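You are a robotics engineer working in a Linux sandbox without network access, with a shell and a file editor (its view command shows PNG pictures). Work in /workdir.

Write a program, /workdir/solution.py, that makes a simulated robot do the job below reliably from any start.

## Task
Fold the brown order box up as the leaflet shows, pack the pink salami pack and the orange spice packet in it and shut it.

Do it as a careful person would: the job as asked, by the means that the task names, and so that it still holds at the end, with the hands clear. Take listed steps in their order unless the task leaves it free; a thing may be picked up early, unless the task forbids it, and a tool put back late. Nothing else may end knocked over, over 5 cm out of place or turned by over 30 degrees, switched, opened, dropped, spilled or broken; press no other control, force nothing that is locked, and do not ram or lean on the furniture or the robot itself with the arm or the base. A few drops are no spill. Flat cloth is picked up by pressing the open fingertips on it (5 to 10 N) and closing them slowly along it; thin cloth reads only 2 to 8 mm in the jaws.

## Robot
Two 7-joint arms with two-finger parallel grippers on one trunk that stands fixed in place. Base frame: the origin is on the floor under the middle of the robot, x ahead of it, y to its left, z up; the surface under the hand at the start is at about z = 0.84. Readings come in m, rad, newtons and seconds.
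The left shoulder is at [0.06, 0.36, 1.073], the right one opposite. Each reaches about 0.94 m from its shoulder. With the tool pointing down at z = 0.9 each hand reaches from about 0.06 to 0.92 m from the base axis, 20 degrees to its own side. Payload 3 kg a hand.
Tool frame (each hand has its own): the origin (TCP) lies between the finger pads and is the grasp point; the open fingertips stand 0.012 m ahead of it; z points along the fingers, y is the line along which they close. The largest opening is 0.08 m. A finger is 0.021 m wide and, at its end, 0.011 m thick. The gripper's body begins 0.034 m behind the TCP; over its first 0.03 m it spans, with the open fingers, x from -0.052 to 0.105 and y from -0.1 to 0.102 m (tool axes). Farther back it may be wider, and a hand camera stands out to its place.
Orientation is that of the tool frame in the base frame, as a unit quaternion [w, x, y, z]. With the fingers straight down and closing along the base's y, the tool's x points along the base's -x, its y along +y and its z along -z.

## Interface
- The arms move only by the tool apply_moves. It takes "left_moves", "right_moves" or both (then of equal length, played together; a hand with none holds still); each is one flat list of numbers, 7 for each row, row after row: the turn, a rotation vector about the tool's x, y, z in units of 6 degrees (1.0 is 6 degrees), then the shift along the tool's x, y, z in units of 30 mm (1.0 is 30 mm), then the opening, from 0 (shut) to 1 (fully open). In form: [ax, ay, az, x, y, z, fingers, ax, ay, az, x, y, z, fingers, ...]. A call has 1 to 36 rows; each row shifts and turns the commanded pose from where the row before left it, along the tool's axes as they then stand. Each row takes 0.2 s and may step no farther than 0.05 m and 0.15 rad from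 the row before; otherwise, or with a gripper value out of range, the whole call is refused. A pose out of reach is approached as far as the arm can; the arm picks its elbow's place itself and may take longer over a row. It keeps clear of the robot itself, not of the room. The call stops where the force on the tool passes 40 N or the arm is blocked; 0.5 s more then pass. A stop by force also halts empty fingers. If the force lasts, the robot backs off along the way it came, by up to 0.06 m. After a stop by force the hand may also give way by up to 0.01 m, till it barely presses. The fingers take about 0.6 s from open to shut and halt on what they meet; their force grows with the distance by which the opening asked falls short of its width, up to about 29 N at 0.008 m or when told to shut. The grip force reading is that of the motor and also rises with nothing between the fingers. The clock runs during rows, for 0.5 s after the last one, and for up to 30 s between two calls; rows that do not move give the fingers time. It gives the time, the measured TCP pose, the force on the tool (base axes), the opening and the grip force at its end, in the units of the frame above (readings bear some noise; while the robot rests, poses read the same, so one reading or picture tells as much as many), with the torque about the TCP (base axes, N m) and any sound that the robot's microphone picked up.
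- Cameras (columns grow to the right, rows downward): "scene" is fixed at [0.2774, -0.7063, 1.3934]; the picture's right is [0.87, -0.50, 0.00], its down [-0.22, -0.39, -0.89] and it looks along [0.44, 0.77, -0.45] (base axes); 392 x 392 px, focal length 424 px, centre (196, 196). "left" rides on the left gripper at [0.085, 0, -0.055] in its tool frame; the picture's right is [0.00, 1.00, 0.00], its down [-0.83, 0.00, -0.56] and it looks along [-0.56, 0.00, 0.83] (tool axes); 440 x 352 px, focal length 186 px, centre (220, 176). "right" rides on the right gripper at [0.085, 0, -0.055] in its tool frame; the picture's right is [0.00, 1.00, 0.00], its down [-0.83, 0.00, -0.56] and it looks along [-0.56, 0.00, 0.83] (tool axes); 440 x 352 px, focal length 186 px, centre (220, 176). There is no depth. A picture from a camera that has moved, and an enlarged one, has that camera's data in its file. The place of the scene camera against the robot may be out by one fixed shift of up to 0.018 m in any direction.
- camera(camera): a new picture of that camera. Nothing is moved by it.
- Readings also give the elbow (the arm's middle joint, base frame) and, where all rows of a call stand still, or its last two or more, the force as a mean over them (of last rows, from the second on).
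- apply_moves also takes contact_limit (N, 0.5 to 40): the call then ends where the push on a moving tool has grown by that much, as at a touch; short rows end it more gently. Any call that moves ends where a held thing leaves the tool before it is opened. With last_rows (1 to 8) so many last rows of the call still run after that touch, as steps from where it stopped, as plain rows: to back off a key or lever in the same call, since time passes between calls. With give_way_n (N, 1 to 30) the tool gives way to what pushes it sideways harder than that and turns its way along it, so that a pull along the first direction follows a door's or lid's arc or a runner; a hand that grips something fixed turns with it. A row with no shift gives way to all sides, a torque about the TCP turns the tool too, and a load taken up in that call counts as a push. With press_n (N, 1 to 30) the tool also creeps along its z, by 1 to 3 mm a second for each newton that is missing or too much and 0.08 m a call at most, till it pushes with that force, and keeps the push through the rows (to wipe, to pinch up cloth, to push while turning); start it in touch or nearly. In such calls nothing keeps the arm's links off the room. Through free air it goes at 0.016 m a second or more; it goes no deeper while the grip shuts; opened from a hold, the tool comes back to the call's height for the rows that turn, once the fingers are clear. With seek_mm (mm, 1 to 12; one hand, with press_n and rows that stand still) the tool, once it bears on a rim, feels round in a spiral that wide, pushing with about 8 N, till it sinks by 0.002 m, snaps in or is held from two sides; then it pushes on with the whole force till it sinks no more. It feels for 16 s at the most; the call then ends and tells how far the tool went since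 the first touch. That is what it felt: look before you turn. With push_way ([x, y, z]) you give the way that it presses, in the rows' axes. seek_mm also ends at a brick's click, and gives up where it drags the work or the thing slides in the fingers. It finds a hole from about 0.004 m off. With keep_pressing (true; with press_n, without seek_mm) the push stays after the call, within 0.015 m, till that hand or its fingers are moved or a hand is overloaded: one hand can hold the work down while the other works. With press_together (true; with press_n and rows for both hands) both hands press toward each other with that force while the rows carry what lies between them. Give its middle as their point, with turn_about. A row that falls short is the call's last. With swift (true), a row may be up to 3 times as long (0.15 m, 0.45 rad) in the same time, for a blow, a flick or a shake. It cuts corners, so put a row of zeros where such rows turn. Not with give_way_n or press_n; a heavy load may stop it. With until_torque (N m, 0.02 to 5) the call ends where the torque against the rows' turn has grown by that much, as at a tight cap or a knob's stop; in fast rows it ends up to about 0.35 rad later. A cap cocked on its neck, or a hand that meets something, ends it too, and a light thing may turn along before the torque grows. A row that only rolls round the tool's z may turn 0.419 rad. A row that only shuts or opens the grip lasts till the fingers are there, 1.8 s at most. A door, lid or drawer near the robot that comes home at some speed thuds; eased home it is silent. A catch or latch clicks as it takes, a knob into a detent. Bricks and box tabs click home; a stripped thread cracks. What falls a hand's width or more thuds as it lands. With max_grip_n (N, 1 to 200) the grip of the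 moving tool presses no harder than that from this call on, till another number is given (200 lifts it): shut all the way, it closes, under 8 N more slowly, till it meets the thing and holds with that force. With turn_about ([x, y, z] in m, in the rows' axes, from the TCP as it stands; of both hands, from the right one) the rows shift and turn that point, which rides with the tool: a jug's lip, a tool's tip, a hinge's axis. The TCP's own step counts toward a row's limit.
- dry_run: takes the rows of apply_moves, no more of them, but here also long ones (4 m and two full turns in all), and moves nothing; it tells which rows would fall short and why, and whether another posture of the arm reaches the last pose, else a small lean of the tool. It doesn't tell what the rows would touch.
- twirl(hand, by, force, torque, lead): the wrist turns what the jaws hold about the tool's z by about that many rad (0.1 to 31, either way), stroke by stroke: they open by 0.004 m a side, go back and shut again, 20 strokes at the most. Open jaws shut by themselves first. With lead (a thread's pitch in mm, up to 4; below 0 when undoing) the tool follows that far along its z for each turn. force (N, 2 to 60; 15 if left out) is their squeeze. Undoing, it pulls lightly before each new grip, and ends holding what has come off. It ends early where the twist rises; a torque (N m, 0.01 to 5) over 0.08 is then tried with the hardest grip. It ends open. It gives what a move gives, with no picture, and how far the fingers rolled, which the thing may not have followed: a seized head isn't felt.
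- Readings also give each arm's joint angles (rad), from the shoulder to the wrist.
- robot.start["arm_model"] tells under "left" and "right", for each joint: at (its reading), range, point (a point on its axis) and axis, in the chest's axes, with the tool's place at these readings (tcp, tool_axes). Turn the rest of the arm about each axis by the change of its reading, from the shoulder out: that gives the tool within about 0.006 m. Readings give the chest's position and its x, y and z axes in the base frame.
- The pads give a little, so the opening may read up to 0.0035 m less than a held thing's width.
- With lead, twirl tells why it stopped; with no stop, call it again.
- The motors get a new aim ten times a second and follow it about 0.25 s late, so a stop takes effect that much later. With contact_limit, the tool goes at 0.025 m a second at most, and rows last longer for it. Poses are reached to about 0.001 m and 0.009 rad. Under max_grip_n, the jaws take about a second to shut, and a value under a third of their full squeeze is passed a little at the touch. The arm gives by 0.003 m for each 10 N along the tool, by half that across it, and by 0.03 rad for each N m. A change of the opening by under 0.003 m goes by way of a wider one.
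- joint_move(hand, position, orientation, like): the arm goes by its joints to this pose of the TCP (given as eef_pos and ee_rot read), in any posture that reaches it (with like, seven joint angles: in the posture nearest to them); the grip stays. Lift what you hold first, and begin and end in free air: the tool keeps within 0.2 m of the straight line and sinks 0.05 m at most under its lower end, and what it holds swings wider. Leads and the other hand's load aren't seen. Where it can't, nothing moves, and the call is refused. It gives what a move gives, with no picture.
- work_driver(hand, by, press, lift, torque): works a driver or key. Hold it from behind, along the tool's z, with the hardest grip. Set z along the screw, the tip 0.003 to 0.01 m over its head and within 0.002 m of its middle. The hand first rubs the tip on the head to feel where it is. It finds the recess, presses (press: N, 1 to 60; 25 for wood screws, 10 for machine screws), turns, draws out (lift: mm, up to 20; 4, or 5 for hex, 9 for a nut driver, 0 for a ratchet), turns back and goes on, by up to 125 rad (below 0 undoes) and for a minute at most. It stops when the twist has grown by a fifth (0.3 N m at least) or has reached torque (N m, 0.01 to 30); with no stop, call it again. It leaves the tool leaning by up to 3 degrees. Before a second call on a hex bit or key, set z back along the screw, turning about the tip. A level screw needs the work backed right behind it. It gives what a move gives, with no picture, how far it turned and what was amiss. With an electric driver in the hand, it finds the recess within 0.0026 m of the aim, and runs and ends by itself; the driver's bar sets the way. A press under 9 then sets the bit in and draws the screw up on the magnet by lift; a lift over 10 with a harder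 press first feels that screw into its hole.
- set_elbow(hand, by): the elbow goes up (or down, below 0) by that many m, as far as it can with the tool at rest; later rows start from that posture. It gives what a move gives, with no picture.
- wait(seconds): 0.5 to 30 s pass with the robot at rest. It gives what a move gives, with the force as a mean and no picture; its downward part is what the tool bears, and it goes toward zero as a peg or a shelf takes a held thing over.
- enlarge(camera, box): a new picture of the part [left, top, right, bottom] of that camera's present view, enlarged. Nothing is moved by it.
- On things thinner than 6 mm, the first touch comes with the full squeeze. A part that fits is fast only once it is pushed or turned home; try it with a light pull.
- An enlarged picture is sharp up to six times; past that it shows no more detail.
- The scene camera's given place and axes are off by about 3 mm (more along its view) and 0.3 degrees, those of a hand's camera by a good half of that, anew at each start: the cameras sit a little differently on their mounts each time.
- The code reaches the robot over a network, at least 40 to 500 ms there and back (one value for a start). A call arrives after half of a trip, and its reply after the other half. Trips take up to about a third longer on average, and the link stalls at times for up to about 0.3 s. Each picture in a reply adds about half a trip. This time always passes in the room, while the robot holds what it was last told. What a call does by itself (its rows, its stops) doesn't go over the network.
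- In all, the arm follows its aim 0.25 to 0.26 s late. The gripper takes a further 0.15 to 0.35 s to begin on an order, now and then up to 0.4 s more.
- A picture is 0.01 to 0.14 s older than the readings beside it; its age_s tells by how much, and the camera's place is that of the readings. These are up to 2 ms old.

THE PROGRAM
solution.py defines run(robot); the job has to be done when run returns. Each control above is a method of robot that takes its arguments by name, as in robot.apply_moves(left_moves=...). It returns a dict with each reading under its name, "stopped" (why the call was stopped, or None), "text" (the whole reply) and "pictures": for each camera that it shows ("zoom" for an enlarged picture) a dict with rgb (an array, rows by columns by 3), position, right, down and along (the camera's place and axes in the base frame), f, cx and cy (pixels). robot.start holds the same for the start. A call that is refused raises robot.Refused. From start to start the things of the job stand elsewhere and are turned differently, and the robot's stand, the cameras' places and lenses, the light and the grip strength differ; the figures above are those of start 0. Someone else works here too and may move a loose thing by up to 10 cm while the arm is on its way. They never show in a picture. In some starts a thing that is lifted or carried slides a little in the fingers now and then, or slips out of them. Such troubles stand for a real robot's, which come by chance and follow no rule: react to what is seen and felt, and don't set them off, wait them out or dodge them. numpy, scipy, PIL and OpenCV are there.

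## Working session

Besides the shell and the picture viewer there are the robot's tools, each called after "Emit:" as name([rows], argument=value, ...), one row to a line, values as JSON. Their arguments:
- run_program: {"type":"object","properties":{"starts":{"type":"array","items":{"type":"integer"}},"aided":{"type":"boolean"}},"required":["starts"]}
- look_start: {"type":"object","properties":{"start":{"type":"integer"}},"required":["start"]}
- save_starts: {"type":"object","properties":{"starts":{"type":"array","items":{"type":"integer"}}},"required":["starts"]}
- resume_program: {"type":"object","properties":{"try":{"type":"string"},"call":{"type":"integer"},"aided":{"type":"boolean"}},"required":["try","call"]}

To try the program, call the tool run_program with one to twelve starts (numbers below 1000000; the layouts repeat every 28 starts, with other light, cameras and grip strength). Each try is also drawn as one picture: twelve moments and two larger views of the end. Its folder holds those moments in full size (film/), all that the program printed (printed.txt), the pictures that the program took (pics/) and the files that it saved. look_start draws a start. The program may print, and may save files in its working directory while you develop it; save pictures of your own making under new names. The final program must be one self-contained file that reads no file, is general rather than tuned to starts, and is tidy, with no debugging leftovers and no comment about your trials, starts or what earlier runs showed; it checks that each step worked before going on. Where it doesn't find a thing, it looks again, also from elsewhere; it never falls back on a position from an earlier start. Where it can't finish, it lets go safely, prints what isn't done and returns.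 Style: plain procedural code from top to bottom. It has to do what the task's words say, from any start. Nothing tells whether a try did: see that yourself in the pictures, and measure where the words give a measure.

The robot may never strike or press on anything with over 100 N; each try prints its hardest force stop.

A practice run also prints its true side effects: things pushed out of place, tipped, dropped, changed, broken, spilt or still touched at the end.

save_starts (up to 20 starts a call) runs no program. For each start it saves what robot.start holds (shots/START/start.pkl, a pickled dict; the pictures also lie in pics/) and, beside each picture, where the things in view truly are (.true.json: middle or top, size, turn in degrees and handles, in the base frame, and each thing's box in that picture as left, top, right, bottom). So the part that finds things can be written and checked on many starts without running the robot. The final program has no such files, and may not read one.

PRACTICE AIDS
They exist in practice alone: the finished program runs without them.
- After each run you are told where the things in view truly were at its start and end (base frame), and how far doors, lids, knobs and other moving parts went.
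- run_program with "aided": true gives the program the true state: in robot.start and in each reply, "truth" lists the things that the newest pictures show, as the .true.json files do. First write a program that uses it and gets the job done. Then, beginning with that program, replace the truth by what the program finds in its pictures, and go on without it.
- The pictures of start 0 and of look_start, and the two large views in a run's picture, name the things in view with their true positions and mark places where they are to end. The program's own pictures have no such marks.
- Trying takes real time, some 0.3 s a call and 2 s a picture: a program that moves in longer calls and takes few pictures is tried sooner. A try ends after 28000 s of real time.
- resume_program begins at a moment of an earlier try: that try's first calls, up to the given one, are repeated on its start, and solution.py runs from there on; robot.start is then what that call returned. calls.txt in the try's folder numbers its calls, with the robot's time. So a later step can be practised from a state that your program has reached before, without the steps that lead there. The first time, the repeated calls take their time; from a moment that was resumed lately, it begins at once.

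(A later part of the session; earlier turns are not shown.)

```bash
cd /workdir; ls; wc -l solution.py dev/p*.py; cat dev/x_both.py | head -80
```

```text
__pycache__
dev
pics
runs
shots
solution.py
start0
tmp
  1740 solution.py
   197 dev/p1_model.py
   227 dev/p2_vision.py
   285 dev/p3_motion.py
   533 dev/p4_steps.py
   324 dev/p5_lid.py
  3306 total

_squeeze_side = squeeze_side
def squeeze_side(robot, side, lean):
    if side == LEFT:
        log('JAMTEST')
        move(robot, side, put([side * 80, -12, 33], tool(-90, lean), 24), step=3)
        move(robot, side, wall_pose(side, 33, 0, lean), step=2, max_grip_n=200)
        for k in range(5):
            grip(robot, side, 0, max_grip_n=200)
            if reading[side]['opening'] < 10.3: break
            move(robot, side, *[aim[side]] * 4, max_grip_n=3)
        log('JAMTEST end', k, reading[side]['opening'])
        o = reading[side]['opening'] + 5
        move(robot, side, wall_pose(side, 33, o, lean), wall_pose(side, 33, o, lean), wall_pose(side, 33, o, lean), wall_pose(side, 24, o, lean), step=3, max_grip_n=200)
    _squeeze_side(robot, side, lean)

_run2 = run
def run(robot):
    _run2(robot)
    robot = DEV['robot']
    if DEV.get('step') != 'shut_lid' or 'truth' not in robot.start: return
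    DEV['step'] = 'extra'
    try:
        log('== extra')
        keep = dict(state)
        look(robot, BOTH, height=70)
        state.update(keep); robot.peek(); t = true_state()
        if t.get('back wall', 90) + t.get('lid', 90) < 176 or t.get('back wall', 90) < 85 or t.get('front wall', 90) < 85:
            if t.get('back wall', 90) + t.get('lid', 90) < 143: return
            hold_wall_top(robot)
            def f(v, z, s): return put([-22, v, z], tool(180), NARROW, (0, -s * FLANK, 12))
            for s in (1, -1):
                move(robot, LEFT, f(s * 72, 130, s), f(s * 72, 52, s), step=25)
                move(robot, LEFT, f(s * 47, 52, s), step=3)
                move(robot, LEFT, f(s * 56, 52, s), step=2)
                move(robot, LEFT, f(s * 70, 52, s), f(s * 70, 130, s))
            def g(e, rise=0): return put(lid_hinge(88) + rot_x(e) @ [-10, 72, -1.5] + rise * UP, tool(180), NARROW, (0, -FLANK, 12))
            move(robot, LEFT, g(155, 40), g(155, 3), step=30)
            move(robot, LEFT, *[g(e) for e in np.linspace(155, 181, 9)], step=4)
            move(robot, LEFT, g(181, 10), g(181, 60), step=15)
            leave_wall_top(robot)
            look(robot, BOTH, {'back wall': 88, 'lid': 92, 'tuck': 88}, height=140)
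    except Exception:
        log(traceback.format_exc())
```

Emit:
run_program(starts=[3,11,15,18,27,25,10,0,6,7,8,14], aided=true)

```text
start 3: the program ran to its end; ended at 1140 s after 839 calls; force stops 0; side effects: none; picture: runs/069_start3/film.png
truly, at the start (base frame, m): brown order box middle [0.714, 0.318, 0.841], turned -63.0 degrees; pink salami pack middle [0.625, -0.047, 0.853], turned -176.0 degrees; brown order box inside top [0.717, 0.32, 0.843], turned -63.0 degrees; orange spice packet middle [0.62, -0.129, 0.852], turned 175.0 degrees; brown order box left front ear middle [0.599, 0.377, 0.841], turned to -0.0 degrees (shut 90.0, open 0.0); small steel tray middle [0.625, -0.087, 0.846], turned -180.0 degrees; brown order box front wall middle [0.645, 0.283, 0.841], turned to 0.0 degrees (shut 90.0, open 0.0); brown order box left outer wall middle [0.66, 0.424, 0.841], turned to -0.0 degrees (shut 90.0, open 0.0); brown order box left wall top middle [0.644, 0.454, 0.841], turned to -0.0 degrees (shut 90.0, open 0.0); brown order box left inner wall middle [0.63, 0.483, 0.841], turned to -0.0 degrees (shut 90.0, open 0.0); order box leaflet middle [0.877, -0.115, 0.973], turned -90.0 degrees; brown order box left back ear middle [0.733, 0.446, 0.841], turned to 0.0 degrees (shut 90.0, open 0.0); brown order box right front ear middle [0.694, 0.19, 0.841], turned to -0.0 degrees (shut 90.0, open 0.0); brown order box back wall middle [0.782, 0.353, 0.841], turned to -0.0 degrees (shut 90.0, open 0.0); brown order box right outer wall middle [0.768, 0.212, 0.841], turned to -0.0 degrees (shut 90.0, open 0.0); brown order box left lid wing middle [0.804, 0.475, 0.841], turned to 0.0 degrees (shut 90.0, open 0.0)
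truly, at the end (base frame, m): brown order box middle [0.576, 0.182, 0.841], turned -88.0 degrees; brown order box right wall top middle [0.579, 0.096, 0.903], turned to 90.3 degrees (shut 90.0, open 0.0); brown order box left wall top middle [0.573, 0.267, 0.902], turned to 90.5 degrees (shut 90.0, open 0.0); brown order box right outer wall middle [0.58, 0.093, 0.872], turned to 89.5 degrees (shut 90.0, open 0.0); brown order box left outer wall middle [0.573, 0.27, 0.872], turned to 89.5 degrees (shut 90.0, open 0.0); brown order box right inner wall middle [0.579, 0.1, 0.873], turned to 89.0 degrees (shut 90.0, open 0.0); brown order box left inner wall middle [0.573, 0.263, 0.873], turned to 88.8 degrees (shut 90.0, open 0.0); small steel tray middle [0.625, -0.087, 0.846], turned -180.0 degrees; brown order box lid middle [0.579, 0.182, 0.9], turned to 93.7 degrees (shut 90.0, open 0.0); brown order box front wall middle [0.53, 0.18, 0.872], turned to 91.2 degrees (shut 90.0, open 0.0); order box leaflet middle [0.877, -0.115, 0.973], turned -90.0 degrees
truly, parts that move: brown order box left front ear turns from 90 (shut) to 0 (open) degrees: -0 at the start, -35.1 to 167.2 on the way, 89.3 at the end; brown order box front wall turns from 90 (shut) to 0 (open) degrees: 0 at the start, -0.6 to 151.7 on the way, 91.2 at the end; brown order box left outer wall turns from 90 (shut) to 0 (open) degrees: -0 at the start, -1.5 to 90.3 on the way, 89.5 at the end; brown order box left wall top turns from 90 (shut) to 0 (open) degrees: -0 at the start, -0 to 94.1 on the way, 90.5 at the end; brown order box left inner wall turns from 90 (shut) to 0 (open) degrees: -0 at the start, -0 to 111.2 on the way, 88.8 at the end; brown order box left back ear turns from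 90 (shut) to 0 (open) degrees: 0 at the start, -4 to 161.1 on the way, 89.3 at the end; brown order box right front ear turns from 90 (shut) to 0 (open) degrees: -0 at the start, -35.1 to 166.3 on the way, 89.3 at the end; brown order box back wall turns from 90 (shut) to 0 (open) degrees: -0 at the start, -0 to 138.4 on the way, 89.2 at the end
The box is folded, packed and shut.

start 11: the program ran to its end; ended at 811 s after 807 calls; force stops 0; side effects: none; picture: runs/069_start11/film.png
truly, at the start (base frame, m): brown order box middle [0.644, 0.262, 0.841], turned -44.0 degrees; pink salami pack middle [0.632, -0.29, 0.853], turned -3.0 degrees; brown order box inside top [0.647, 0.265, 0.843], turned -44.0 degrees; orange spice packet middle [0.647, -0.209, 0.852], turned -12.0 degrees; brown order box front wall middle [0.591, 0.207, 0.841], turned to 0.0 degrees (shut 90.0, open 0.0); brown order box left front ear middle [0.516, 0.281, 0.841], turned to -0.0 degrees (shut 90.0, open 0.0); brown order box left outer wall middle [0.559, 0.345, 0.841], turned to -0.0 degrees (shut 90.0, open 0.0); brown order box back wall middle [0.698, 0.318, 0.841], turned to -0.0 degrees (shut 90.0, open 0.0); brown order box left wall top middle [0.534, 0.368, 0.841], turned to -0.0 degrees (shut 90.0, open 0.0); brown order box left back ear middle [0.621, 0.389, 0.841], turned to 0.0 degrees (shut 90.0, open 0.0); brown order box right front ear middle [0.667, 0.135, 0.841], turned to -0.0 degrees (shut 90.0, open 0.0); brown order box left inner wall middle [0.51, 0.391, 0.841], turned to -0.0 degrees (shut 90.0, open 0.0); brown order box right outer wall middle [0.73, 0.179, 0.841], turned to -0.0 degrees (shut 90.0, open 0.0); brown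 order box right back ear middle [0.772, 0.243, 0.841], turned to 0.0 degrees (shut 90.0, open 0.0); brown order box lid middle [0.75, 0.372, 0.841], turned to -0.0 degrees (shut 90.0, open 0.0); brown order box left lid wing middle [0.678, 0.44, 0.841], turned to 0.0 degrees (shut 90.0, open 0.0)
truly, at the end (base frame, m): brown order box left wall top middle [0.597, 0.271, 0.903], turned to 89.2 degrees (shut 90.0, open 0.0); brown order box right wall top middle [0.594, 0.101, 0.903], turned to 88.8 degrees (shut 90.0, open 0.0); brown order box left outer wall middle [0.597, 0.274, 0.872], turned to 89.5 degrees (shut 90.0, open 0.0); brown order box left inner wall middle [0.596, 0.267, 0.873], turned to 90.1 degrees (shut 90.0, open 0.0); brown order box right outer wall middle [0.594, 0.097, 0.872], turned to 89.5 degrees (shut 90.0, open 0.0); brown order box right inner wall middle [0.594, 0.104, 0.873], turned to 90.5 degrees (shut 90.0, open 0.0); brown order box lid middle [0.597, 0.186, 0.9], turned to 93.1 degrees (shut 90.0, open 0.0); brown order box front wall middle [0.549, 0.187, 0.872], turned to 90.5 degrees (shut 90.0, open 0.0); order box leaflet middle [0.854, -0.163, 0.973], turned -86.0 degrees; small steel tray middle [0.637, -0.25, 0.846], turned -7.0 degrees
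truly, parts that move: brown order box front wall turns from 90 (shut) to 0 (open) degrees: 0 at the start, 0 to 150.4 on the way, 90.5 at the end; brown order box left front ear turns from 90 (shut) to 0 (open) degrees: -0 at the start, -30.3 to 165.1 on the way, 89.3 at the end; brown order box left outer wall turns from 90 (shut) to 0 (open) degrees: -0 at the start, -1.4 to 90.4 on the way, 89.5 at the end; brown order box back wall turns from 90 (shut) to 0 (open) degrees: -0 at the start, -0 to 137.9 on the way, 89.9 at the end; brown order box left wall top turns from 90 (shut) to 0 (open) degrees: -0 at the start, -0 to 91.9 on the way, 89.2 at the end; brown order box left back ear turns from 90 (shut) to 0 (open) degrees: 0 at the start, -3 to 163.8 on the way, 89.3 at the end; brown order box right front ear turns from 90 (shut) to 0 (open) degrees: -0 at the start, -30.3 to 168.3 on the way, 89.3 at the end; brown order box left inner wall turns from 90 (shut) to 0 (open) degrees: -0 at the start, -0 to 110.6 on the way, 90.1 at the end
The box is folded, packed and shut.

start 15: the program ran to its end; ended at 963 s after 813 calls; force stops 0; side effects: none; picture: runs/069_start15/film.png
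truly, at the start (base frame, m): brown order box middle [0.689, 0.268, 0.841], turned -86.0 degrees; pink salami pack middle [0.697, -0.204, 0.853], turned 84.0 degrees; brown order box inside top [0.693, 0.269, 0.843], turned -86.0 degrees; orange spice packet middle [0.617, -0.184, 0.852], turned 75.0 degrees; small steel tray middle [0.657, -0.197, 0.846], turned 80.0 degrees; brown order box left front ear middle [0.606, 0.368, 0.841], turned to -0.0 degrees (shut 90.0, open 0.0); order box leaflet middle [0.912, -0.104, 0.973], turned -92.0 degrees; brown order box front wall middle [0.612, 0.263, 0.841], turned to 0.0 degrees (shut 90.0, open 0.0); brown order box right inner wall middle [0.701, 0.083, 0.841], turned to -0.0 degrees (shut 90.0, open 0.0); brown order box left outer wall middle [0.681, 0.387, 0.841], turned to -0.0 degrees (shut 90.0, open 0.0); brown order box left wall top middle [0.679, 0.421, 0.841], turned to -0.0 degrees (shut 90.0, open 0.0); brown order box right wall top middle [0.699, 0.116, 0.841], turned to -0.0 degrees (shut 90.0, open 0.0); brown order box left inner wall middle [0.676, 0.454, 0.841], turned to -0.0 degrees (shut 90.0, open 0.0); brown order box right front ear middle [0.621, 0.159, 0.841], turned to -0.0 degrees (shut 90.0, open 0.0); brown order box right outer wall middle [0.697, 0.15, 0.841], turned to -0.0 degrees (shut 90.0, open 0.0); brown order box left back ear middle [0.757, 0.378, 0.841], turned to 0.0 degrees (shut 90.0, open 0.0)
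truly, at the end (base frame, m): brown order box left wall top middle [0.621, 0.281, 0.903], turned to 90.4 degrees (shut 90.0, open 0.0); brown order box right wall top middle [0.619, 0.111, 0.902], turned to 90.6 degrees (shut 90.0, open 0.0); brown order box left outer wall middle [0.621, 0.284, 0.872], turned to 89.5 degrees (shut 90.0, open 0.0); brown order box right outer wall middle [0.619, 0.107, 0.872], turned to 89.5 degrees (shut 90.0, open 0.0); brown order box left inner wall middle [0.621, 0.277, 0.873], turned to 88.9 degrees (shut 90.0, open 0.0); brown order box right inner wall middle [0.62, 0.114, 0.873], turned to 88.7 degrees (shut 90.0, open 0.0); brown order box lid middle [0.622, 0.196, 0.9], turned to 92.8 degrees (shut 90.0, open 0.0); brown order box front wall middle [0.574, 0.196, 0.872], turned to 90.6 degrees (shut 90.0, open 0.0); small steel tray middle [0.657, -0.197, 0.846], turned 80.0 degrees; order box leaflet middle [0.912, -0.104, 0.973], turned -92.0 degrees
truly, parts that move: brown order box left front ear turns from 90 (shut) to 0 (open) degrees: -0 at the start, -32 to 165.7 on the way, 89.3 at the end; brown order box front wall turns from 90 (shut) to 0 (open) degrees: 0 at the start, -0.3 to 150.8 on the way, 90.6 at the end; brown order box right inner wall turns from 90 (shut) to 0 (open) degrees: -0 at the start, -0 to 109.8 on the way, 88.7 at the end; brown order box left outer wall turns from 90 (shut) to 0 (open) degrees: -0 at the start, -1.4 to 90.4 on the way, 89.5 at the end; brown order box left wall top turns from 90 (shut) to 0 (open) degrees: -0 at the start, -0.1 to 94 on the way, 90.4 at the end; brown order box right wall top turns from 90 (shut) to 0 (open) degrees: -0 at the start, -0.1 to 96.7 on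 the way, 90.6 at the end; brown order box left inner wall turns from 90 (shut) to 0 (open) degrees: -0 at the start, -0.1 to 111.2 on the way, 88.9 at the end; brown order box right front ear turns from 90 (shut) to 0 (open) degrees: -0 at the start, -32 to 162 on the way, 89.3 at the end
The box is folded, packed and shut.

start 18: the program ran to its end; ended at 1448 s after 900 calls; force stops 0; side effects: none; picture: runs/069_start18/film.png
truly, at the start (base frame, m): brown order box middle [0.638, 0.327, 0.841], turned -104.0 degrees; pink salami pack middle [0.667, -0.127, 0.853], turned 162.0 degrees; brown order box inside top [0.642, 0.326, 0.843], turned -104.0 degrees; orange spice packet middle [0.632, -0.201, 0.852], turned 153.0 degrees; small steel tray middle [0.652, -0.164, 0.846], turned 158.0 degrees; order box leaflet middle [0.877, -0.115, 0.973], turned -90.0 degrees; brown order box right front ear middle [0.539, 0.244, 0.841], turned to -0.0 degrees (shut 90.0, open 0.0); brown order box front wall middle [0.563, 0.346, 0.841], turned to 0.0 degrees (shut 90.0, open 0.0); brown order box right outer wall middle [0.608, 0.212, 0.841], turned to -0.0 degrees (shut 90.0, open 0.0); brown order box left front ear middle [0.591, 0.448, 0.841], turned to -0.0 degrees (shut 90.0, open 0.0); brown order box right wall top middle [0.6, 0.179, 0.841], turned to -0.0 degrees (shut 90.0, open 0.0); brown order box right inner wall middle [0.592, 0.147, 0.841], turned to -0.0 degrees (shut 90.0, open 0.0); brown order box left outer wall middle [0.667, 0.443, 0.841], turned to -0.0 degrees (shut 90.0, open 0.0); brown order box right back ear middle [0.685, 0.207, 0.841], turned to 0.0 degrees (shut 90.0, open 0.0); brown order box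 back wall middle [0.712, 0.308, 0.841], turned to -0.0 degrees (shut 90.0, open 0.0); brown order box left wall top middle [0.676, 0.475, 0.841], turned to -0.0 degrees (shut 90.0, open 0.0)
truly, at the end (base frame, m): brown order box middle [0.577, 0.197, 0.841], turned -85.0 degrees; brown order box right wall top middle [0.585, 0.112, 0.902], turned to 91.5 degrees (shut 90.0, open 0.0); brown order box left wall top middle [0.569, 0.282, 0.902], turned to 90.7 degrees (shut 90.0, open 0.0); brown order box right outer wall middle [0.585, 0.109, 0.872], turned to 89.5 degrees (shut 90.0, open 0.0); brown order box left outer wall middle [0.569, 0.285, 0.872], turned to 89.5 degrees (shut 90.0, open 0.0); brown order box right inner wall middle [0.584, 0.116, 0.873], turned to 87.8 degrees (shut 90.0, open 0.0); brown order box left inner wall middle [0.569, 0.278, 0.873], turned to 88.6 degrees (shut 90.0, open 0.0); brown order box lid middle [0.579, 0.197, 0.9], turned to 93.4 degrees (shut 90.0, open 0.0); brown order box front wall middle [0.531, 0.192, 0.872], turned to 91.2 degrees (shut 90.0, open 0.0); small steel tray middle [0.652, -0.164, 0.846], turned 158.0 degrees; order box leaflet middle [0.877, -0.115, 0.973], turned -90.0 degrees
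truly, parts that move: brown order box right front ear turns from 90 (shut) to 0 (open) degrees: -0 at the start, -33.9 to 168.5 on the way, 89.3 at the end; brown order box front wall turns from 90 (shut) to 0 (open) degrees: 0 at the start, 0 to 151.3 on the way, 91.2 at the end; brown order box right outer wall turns from 90 (shut) to 0 (open) degrees: -0 at the start, -0.2 to 90.4 on the way, 89.5 at the end; brown order box left front ear turns from 90 (shut) to 0 (open) degrees: -0 at the start, -33.9 to 162.6 on the way, 89.3 at the end; brown order box right wall top turns from 90 (shut) to 0 (open) degrees: -0 at the start, -0 to 98.3 on the way, 91.5 at the end; brown order box right inner wall turns from 90 (shut) to 0 (open) degrees: -0 at the start, -0 to 107 on the way, 87.8 at the end; brown order box left outer wall turns from 90 (shut) to 0 (open) degrees: -0 at the start, -1.4 to 90.4 on the way, 89.5 at the end; brown order box right back ear turns from 90 (shut) to 0 (open) degrees: 0 at the start, -1.2 to 155 on the way, 89.3 at the end
shut_lid: the lid does not stay shut
The box is folded, packed and shut.

start 27: the program ran to its end; ended at 1118 s after 874 calls; force stops 1, the hardest at 40 N; side effects: none; picture: runs/069_start27/film.png
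truly, at the start (base frame, m): brown order box middle [0.614, 0.18, 0.841], turned -77.0 degrees; pink salami pack middle [0.618, -0.15, 0.853], turned -100.0 degrees; brown order box inside top [0.618, 0.181, 0.843], turned -77.0 degrees; orange spice packet middle [0.696, -0.175, 0.852], turned -109.0 degrees; small steel tray middle [0.657, -0.16, 0.846], turned -104.0 degrees; brown order box right inner wall middle [0.655, -0.002, 0.841], turned to -0.0 degrees (shut 90.0, open 0.0); brown order box left inner wall middle [0.574, 0.361, 0.841], turned to -0.0 degrees (shut 90.0, open 0.0); brown order box left wall top middle [0.581, 0.329, 0.841], turned to -0.0 degrees (shut 90.0, open 0.0); brown order box left outer wall middle [0.588, 0.296, 0.841], turned to -0.0 degrees (shut 90.0, open 0.0); brown order box right front ear middle [0.564, 0.061, 0.841], turned to -0.0 degrees (shut 90.0, open 0.0); brown order box right wall top middle [0.648, 0.031, 0.841], turned to -0.0 degrees (shut 90.0, open 0.0); brown order box left back ear middle [0.665, 0.299, 0.841], turned to 0.0 degrees (shut 90.0, open 0.0); brown order box left front ear middle [0.518, 0.266, 0.841], turned to -0.0 degrees (shut 90.0, open 0.0); brown order box right outer wall middle [0.64, 0.064, 0.841], turned to -0.0 degrees (shut 90.0, open 0.0); brown order box left lid wing middle [0.741, 0.31, 0.841], turned to 0.0 degrees (shut 90.0, open 0.0); brown order box back wall middle [0.69, 0.197, 0.841], turned to -0.0 degrees (shut 90.0, open 0.0)
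truly, at the end (base frame, m): brown order box left wall top middle [0.585, 0.265, 0.902], turned to 91.1 degrees (shut 90.0, open 0.0); brown order box right wall top middle [0.589, 0.094, 0.903], turned to 90.3 degrees (shut 90.0, open 0.0); brown order box left outer wall middle [0.585, 0.268, 0.872], turned to 89.5 degrees (shut 90.0, open 0.0); brown order box right outer wall middle [0.589, 0.091, 0.872], turned to 89.5 degrees (shut 90.0, open 0.0); brown order box left inner wall middle [0.586, 0.261, 0.873], turned to 88.2 degrees (shut 90.0, open 0.0); brown order box right inner wall middle [0.589, 0.098, 0.873], turned to 89.1 degrees (shut 90.0, open 0.0); brown order box lid middle [0.589, 0.18, 0.9], turned to 93.3 degrees (shut 90.0, open 0.0); small steel tray middle [0.657, -0.16, 0.846], turned -104.0 degrees; brown order box front wall middle [0.541, 0.179, 0.872], turned to 90.8 degrees (shut 90.0, open 0.0); order box leaflet middle [0.877, -0.165, 0.973], turned -90.0 degrees
truly, parts that move: brown order box right inner wall turns from 90 (shut) to 0 (open) degrees: -0 at the start, -0 to 111.4 on the way, 89.1 at the end; brown order box left inner wall turns from 90 (shut) to 0 (open) degrees: -0 at the start, -0 to 110.5 on the way, 88.2 at the end; brown order box left wall top turns from 90 (shut) to 0 (open) degrees: -0 at the start, -0 to 94.2 on the way, 91.1 at the end; brown order box left outer wall turns from 90 (shut) to 0 (open) degrees: -0 at the start, -1.5 to 90.4 on the way, 89.5 at the end; brown order box right front ear turns from 90 (shut) to 0 (open) degrees: -0 at the start, -29.8 to 161.5 on the way, 89.3 at the end; brown order box right wall top turns from 90 (shut) to 0 (open) degrees: -0 at the start, -0 to 96.1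 on the way, 90.3 at the end; brown order box left back ear turns from 90 (shut) to 0 (open) degrees: 0 at the start, -3.9 to 163.6 on the way, 89.3 at the end; brown order box left front ear turns from 90 (shut) to 0 (open) degrees: -0 at the start, -29.8 to 163.8 on the way, 89.3 at the end
bring_lid_over: the lid does not stay forward
The box is folded, packed and shut.

start 25: the program ran to its end; ended at 919 s after 851 calls; force stops 1, the hardest at 40 N; side effects: none; picture: runs/069_start25/film.png
truly, at the start (base frame, m): brown order box middle [0.739, 0.231, 0.841], turned 35.0 degrees; pink salami pack middle [0.662, -0.193, 0.853], turned 143.0 degrees; brown order box inside top [0.737, 0.234, 0.843], turned 35.0 degrees; orange spice packet middle [0.605, -0.251, 0.852], turned 134.0 degrees; small steel tray middle [0.636, -0.223, 0.846], turned 139.0 degrees; brown order box left lid wing middle [0.571, 0.3, 0.841], turned to 0.0 degrees (shut 90.0, open 0.0); brown order box left back ear middle [0.61, 0.233, 0.841], turned to 0.0 degrees (shut 90.0, open 0.0); brown order box lid middle [0.653, 0.356, 0.841], turned to -0.0 degrees (shut 90.0, open 0.0); brown order box back wall middle [0.695, 0.294, 0.841], turned to -0.0 degrees (shut 90.0, open 0.0); brown order box left outer wall middle [0.641, 0.163, 0.841], turned to -0.0 degrees (shut 90.0, open 0.0); brown order box left wall top middle [0.613, 0.144, 0.841], turned to -0.0 degrees (shut 90.0, open 0.0); brown order box tuck flap middle [0.612, 0.415, 0.841], turned to -0.0 degrees (shut 90.0, open 0.0); brown order box left inner wall middle [0.586, 0.125, 0.841], turned to -0.0 degrees (shut 90.0, open 0.0); order box leaflet middle [0.877, -0.165, 0.973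], turned -90.0 degrees; brown order box left front ear middle [0.695, 0.109, 0.841], turned to -0.0 degrees (shut 90.0, open 0.0); brown order box right lid wing middle [0.734, 0.412, 0.841], turned to 0.0 degrees (shut 90.0, open 0.0)
truly, at the end (base frame, m): brown order box middle [0.588, 0.195, 0.841], turned -91.0 degrees; brown order box left wall top middle [0.59, 0.281, 0.903], turned to 89.1 degrees (shut 90.0, open 0.0); brown order box right wall top middle [0.587, 0.11, 0.903], turned to 89.2 degrees (shut 90.0, open 0.0); brown order box left outer wall middle [0.59, 0.284, 0.872], turned to 89.5 degrees (shut 90.0, open 0.0); brown order box right outer wall middle [0.587, 0.107, 0.872], turned to 89.5 degrees (shut 90.0, open 0.0); brown order box left inner wall middle [0.59, 0.277, 0.873], turned to 90.3 degrees (shut 90.0, open 0.0); brown order box right inner wall middle [0.587, 0.114, 0.873], turned to 90.1 degrees (shut 90.0, open 0.0); brown order box lid middle [0.591, 0.195, 0.9], turned to 93.5 degrees (shut 90.0, open 0.0); brown order box front wall middle [0.543, 0.196, 0.872], turned to 91.2 degrees (shut 90.0, open 0.0); small steel tray middle [0.636, -0.223, 0.846], turned 139.0 degrees; order box leaflet middle [0.877, -0.165, 0.973], turned -90.0 degrees
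truly, parts that move: brown order box left lid wing turns from 90 (shut) to 0 (open) degrees: 0 at the start, -0.1 to 172 on the way, 91.1 at the end; brown order box left back ear turns from 90 (shut) to 0 (open) degrees: 0 at the start, -3.3 to 160.2 on the way, 89.3 at the end; brown order box lid turns from 90 (shut) to 0 (open) degrees: -0 at the start, -95.2 to 93.6 on the way, 93.5 at the end; brown order box back wall turns from 90 (shut) to 0 (open) degrees: -0 at the start, -0 to 138 on the way, 89.4 at the end; brown order box left outer wall turns from 90 (shut) to 0 (open) degrees: -0 at the start, -1.4 to 90.3 on the way, 89.5 at the end; brown order box left wall top turns from 90 (shut) to 0 (open) degrees: -0 at the start, -0.1 to 92.4 on the way, 89.1 at the end; brown order box tuck flap turns from 90 (shut) to 0 (open) degrees: -0 at the start, -5.7 to 109.6 on the way, 85.9 at the end; brown order box left inner wall turns from 90 (shut) to 0 (open) degrees: -0 at the start, -0 to 110.6 on the way, 90.3 at the end
The box is folded, packed and shut.

start 10: the program ran to its end; ended at 1209 s after 826 calls; force stops 0; side effects: none; picture: runs/069_start10/film.png
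truly, at the start (base frame, m): brown order box middle [0.712, 0.223, 0.841], turned -69.0 degrees; pink salami pack middle [0.665, -0.262, 0.853], turned -9.0 degrees; brown order box inside top [0.716, 0.225, 0.843], turned -69.0 degrees; orange spice packet middle [0.689, -0.184, 0.852], turned -18.0 degrees; brown order box left front ear middle [0.604, 0.294, 0.841], turned to -0.0 degrees (shut 90.0, open 0.0); brown order box front wall middle [0.641, 0.196, 0.841], turned to 0.0 degrees (shut 90.0, open 0.0); small steel tray middle [0.674, -0.223, 0.846], turned -13.0 degrees; brown order box left outer wall middle [0.669, 0.334, 0.841], turned to -0.0 degrees (shut 90.0, open 0.0); brown order box left wall top middle [0.657, 0.366, 0.841], turned to -0.0 degrees (shut 90.0, open 0.0); brown order box left inner wall middle [0.645, 0.397, 0.841], turned to -0.0 degrees (shut 90.0, open 0.0); brown order box right front ear middle [0.68, 0.098, 0.841], turned to -0.0 degrees (shut 90.0, open 0.0); brown order box left back ear middle [0.744, 0.349, 0.841], turned to 0.0 degrees (shut 90.0, open 0.0); brown order box right outer wall middle [0.755, 0.113, 0.841], turned to -0.0 degrees (shut 90.0, open 0.0); brown order box back wall middle [0.784, 0.251, 0.841], turned to -0.0 degrees (shut 90.0, open 0.0); brown order box right wall top middle [0.767, 0.081, 0.841], turned to -0.0 degrees (shut 90.0, open 0.0)
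truly, at the end (base frame, m): brown order box middle [0.616, 0.122, 0.841], turned -90.0 degrees; brown order box left wall top middle [0.617, 0.207, 0.902], turned to 91.3 degrees (shut 90.0, open 0.0); brown order box right wall top middle [0.616, 0.036, 0.902], turned to 91.2 degrees (shut 90.0, open 0.0); brown order box left outer wall middle [0.617, 0.21, 0.872], turned to 89.5 degrees (shut 90.0, open 0.0); brown order box left inner wall middle [0.617, 0.203, 0.873], turned to 88.1 degrees (shut 90.0, open 0.0); brown order box right outer wall middle [0.616, 0.033, 0.872], turned to 89.5 degrees (shut 90.0, open 0.0); brown order box right inner wall middle [0.616, 0.04, 0.873], turned to 88.2 degrees (shut 90.0, open 0.0); brown order box lid middle [0.618, 0.122, 0.9], turned to 92.8 degrees (shut 90.0, open 0.0); small steel tray middle [0.674, -0.223, 0.846], turned -13.0 degrees; brown order box front wall middle [0.57, 0.122, 0.872], turned to 90.4 degrees (shut 90.0, open 0.0); order box leaflet middle [0.914, -0.212, 0.973], turned -87.0 degrees
truly, parts that move: brown order box left front ear turns from 90 (shut) to 0 (open) degrees: -0 at the start, -34.1 to 168.5 on the way, 89.3 at the end; brown order box front wall turns from 90 (shut) to 0 (open) degrees: 0 at the start, 0 to 151.3 on the way, 90.4 at the end; brown order box left outer wall turns from 90 (shut) to 0 (open) degrees: -0 at the start, -1.4 to 90.4 on the way, 89.5 at the end; brown order box left wall top turns from 90 (shut) to 0 (open) degrees: -0 at the start, -0.1 to 95 on the way, 91.3 at the end; brown order box left inner wall turns from 90 (shut) to 0 (open) degrees: -0 at the start, -0.1 to 110.6 on the way, 88.1 at the end; brown order box right front ear turns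 from 90 (shut) to 0 (open) degrees: -0 at the start, -34.1 to 164.1 on the way, 89.3 at the end; brown order box left back ear turns from 90 (shut) to 0 (open) degrees: 0 at the start, -3.7 to 162.1 on the way, 89.3 at the end; brown order box right outer wall turns from 90 (shut) to 0 (open) degrees: -0 at the start, -0.2 to 90.4 on the way, 89.5 at the end
The box is folded, packed and shut.

start 0: the program ran to its end; ended at 862 s after 827 calls; force stops 0; side effects: none; picture: runs/069_start0/film.png
truly, at the start (base frame, m): brown order box middle [0.689, 0.246, 0.841], turned -65.0 degrees; pink salami pack middle [0.683, -0.071, 0.853], turned 98.0 degrees; brown order box inside top [0.693, 0.248, 0.843], turned -65.0 degrees; orange spice packet middle [0.601, -0.073, 0.852], turned 89.0 degrees; brown order box left front ear middle [0.577, 0.31, 0.841], turned to -0.0 degrees (shut 90.0, open 0.0); order box leaflet middle [0.859, -0.193, 0.973], turned -87.0 degrees; small steel tray middle [0.643, -0.075, 0.846], turned 94.0 degrees; brown order box front wall middle [0.62, 0.214, 0.841], turned to 0.0 degrees (shut 90.0, open 0.0); brown order box left outer wall middle [0.64, 0.354, 0.841], turned to -0.0 degrees (shut 90.0, open 0.0); brown order box left wall top middle [0.625, 0.385, 0.841], turned to -0.0 degrees (shut 90.0, open 0.0); brown order box left inner wall middle [0.612, 0.415, 0.841], turned to -0.0 degrees (shut 90.0, open 0.0); brown order box left back ear middle [0.714, 0.373, 0.841], turned to 0.0 degrees (shut 90.0, open 0.0); brown order box right front ear middle [0.665, 0.119, 0.841], turned to -0.0 degrees (shut 90.0, open 0.0); brown order box back wall middle [0.759, 0.278, 0.841], turned to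 -0.0 degrees (shut 90.0, open 0.0); brown order box right inner wall middle [0.767, 0.077, 0.841], turned to -0.0 degrees (shut 90.0, open 0.0); brown order box right outer wall middle [0.739, 0.138, 0.841], turned to -0.0 degrees (shut 90.0, open 0.0)
truly, at the end (base frame, m): brown order box middle [0.579, 0.181, 0.841], turned -89.0 degrees; brown order box right wall top middle [0.58, 0.096, 0.903], turned to 89.3 degrees (shut 90.0, open 0.0); brown order box left wall top middle [0.578, 0.267, 0.903], turned to 89.0 degrees (shut 90.0, open 0.0); brown order box right outer wall middle [0.58, 0.093, 0.872], turned to 89.5 degrees (shut 90.0, open 0.0); brown order box left outer wall middle [0.578, 0.27, 0.872], turned to 89.5 degrees (shut 90.0, open 0.0); brown order box right inner wall middle [0.58, 0.1, 0.873], turned to 90.0 degrees (shut 90.0, open 0.0); brown order box left inner wall middle [0.578, 0.263, 0.873], turned to 90.3 degrees (shut 90.0, open 0.0); small steel tray middle [0.643, -0.075, 0.846], turned 94.0 degrees; brown order box lid middle [0.581, 0.181, 0.9], turned to 93.6 degrees (shut 90.0, open 0.0); brown order box front wall middle [0.533, 0.181, 0.872], turned to 91.2 degrees (shut 90.0, open 0.0); order box leaflet middle [0.859, -0.193, 0.973], turned -87.0 degrees
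truly, parts that move: brown order box left front ear turns from 90 (shut) to 0 (open) degrees: -0 at the start, -30.1 to 164.7 on the way, 89.3 at the end; brown order box front wall turns from 90 (shut) to 0 (open) degrees: 0 at the start, -0.4 to 150.3 on the way, 91.2 at the end; brown order box left outer wall turns from 90 (shut) to 0 (open) degrees: -0 at the start, -1.4 to 90.4 on the way, 89.5 at the end; brown order box left wall top turns from 90 (shut) to 0 (open) degrees: -0 at the start, -0.4 to 93 on the way, 89 at the end; brown order box left inner wall turns from 90 (shut) to 0 (open) degrees: -0 at the start, -0.3 to 111.1 on the way, 90.3 at the end; brown order box left back ear turns from 90 (shut) to 0 (open) degrees: 0 at the start, -3.2 to 162.7 on the way, 89.3 at the end; brown order box right front ear turns from 90 (shut) to 0 (open) degrees: -0 at the start, -30.1 to 165.2 on the way, 89.3 at the end; brown order box back wall turns from 90 (shut) to 0 (open) degrees: -0 at the start, -0 to 138.3 on the way, 89.3 at the end
The box is folded, packed and shut.

start 6: the program ran to its end; ended at 886 s after 831 calls; force stops 1, the hardest at 40 N; side effects: none; picture: runs/069_start6/film.png
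truly, at the start (base frame, m): brown order box middle [0.697, 0.297, 0.841], turned -108.0 degrees; pink salami pack middle [0.648, -0.115, 0.853], turned -98.0 degrees; brown order box inside top [0.7, 0.296, 0.843], turned -108.0 degrees; orange spice packet middle [0.727, -0.137, 0.852], turned -107.0 degrees; small steel tray middle [0.687, -0.124, 0.846], turned -102.0 degrees; order box leaflet middle [0.909, -0.103, 0.973], turned -88.0 degrees; brown order box front wall middle [0.624, 0.321, 0.841], turned to 0.0 degrees (shut 90.0, open 0.0); brown order box right front ear middle [0.593, 0.22, 0.841], turned to -0.0 degrees (shut 90.0, open 0.0); brown order box left front ear middle [0.657, 0.42, 0.841], turned to -0.0 degrees (shut 90.0, open 0.0); brown order box right inner wall middle [0.64, 0.12, 0.841], turned to -0.0 degrees (shut 90.0, open 0.0); brown order box right outer wall middle [0.66, 0.184, 0.841], turned to -0.0 degrees (shut 90.0, open 0.0); brown order box left outer wall middle [0.733, 0.411, 0.841], turned to -0.0 degrees (shut 90.0, open 0.0); brown order box right wall top middle [0.65, 0.152, 0.841], turned to -0.0 degrees (shut 90.0, open 0.0); brown order box back wall middle [0.77, 0.274, 0.841], turned to -0.0 degrees (shut 90.0, open 0.0); brown order box left wall top middle [0.743, 0.443, 0.841], turned to -0.0 degrees (shut 90.0, open 0.0); brown order box right back ear middle [0.737, 0.174, 0.841], turned to 0.0 degrees (shut 90.0, open 0.0)
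truly, at the end (base frame, m): brown order box middle [0.61, 0.176, 0.841], turned -88.0 degrees; brown order box right wall top middle [0.613, 0.091, 0.903], turned to 88.1 degrees (shut 90.0, open 0.0); brown order box left wall top middle [0.608, 0.261, 0.903], turned to 87.5 degrees (shut 90.0, open 0.0); brown order box right outer wall middle [0.613, 0.087, 0.872], turned to 89.5 degrees (shut 90.0, open 0.0); brown order box right inner wall middle [0.613, 0.094, 0.873], turned to 91.2 degrees (shut 90.0, open 0.0); brown order box left outer wall middle [0.608, 0.264, 0.872], turned to 89.5 degrees (shut 90.0, open 0.0); brown order box left inner wall middle [0.608, 0.257, 0.873], turned to 91.9 degrees (shut 90.0, open 0.0); small steel tray middle [0.687, -0.124, 0.846], turned -102.0 degrees; brown order box lid middle [0.612, 0.176, 0.9], turned to 93.4 degrees (shut 90.0, open 0.0); brown order box front wall middle [0.564, 0.174, 0.872], turned to 91.0 degrees (shut 90.0, open 0.0); order box leaflet middle [0.909, -0.103, 0.973], turned -88.0 degrees
truly, parts that move: brown order box front wall turns from 90 (shut) to 0 (open) degrees: 0 at the start, 0 to 149.9 on the way, 91 at the end; brown order box right front ear turns from 90 (shut) to 0 (open) degrees: -0 at the start, -28.5 to 166.1 on the way, 89.3 at the end; brown order box left front ear turns from 90 (shut) to 0 (open) degrees: -0 at the start, -28.5 to 168.9 on the way, 89.4 at the end; brown order box right inner wall turns from 90 (shut) to 0 (open) degrees: -0 at the start, -0 to 110.6 on the way, 91.2 at the end; brown order box right outer wall turns from 90 (shut) to 0 (open) degrees: -0 at the start, -0.2 to 90.4 on the way, 89.5 at the end; brown order box left outer wall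 turns from 90 (shut) to 0 (open) degrees: -0 at the start, -1.5 to 90.4 on the way, 89.5 at the end; brown order box right wall top turns from 90 (shut) to 0 (open) degrees: -0 at the start, -0 to 93.4 on the way, 88.1 at the end; brown order box back wall turns from 90 (shut) to 0 (open) degrees: -0 at the start, -0 to 138 on the way, 89.6 at the end
The box is folded, packed and shut.

start 7: the program ran to its end; ended at 896 s after 845 calls; force stops 1, the hardest at 40 N; side effects: none; picture: runs/069_start7/film.png
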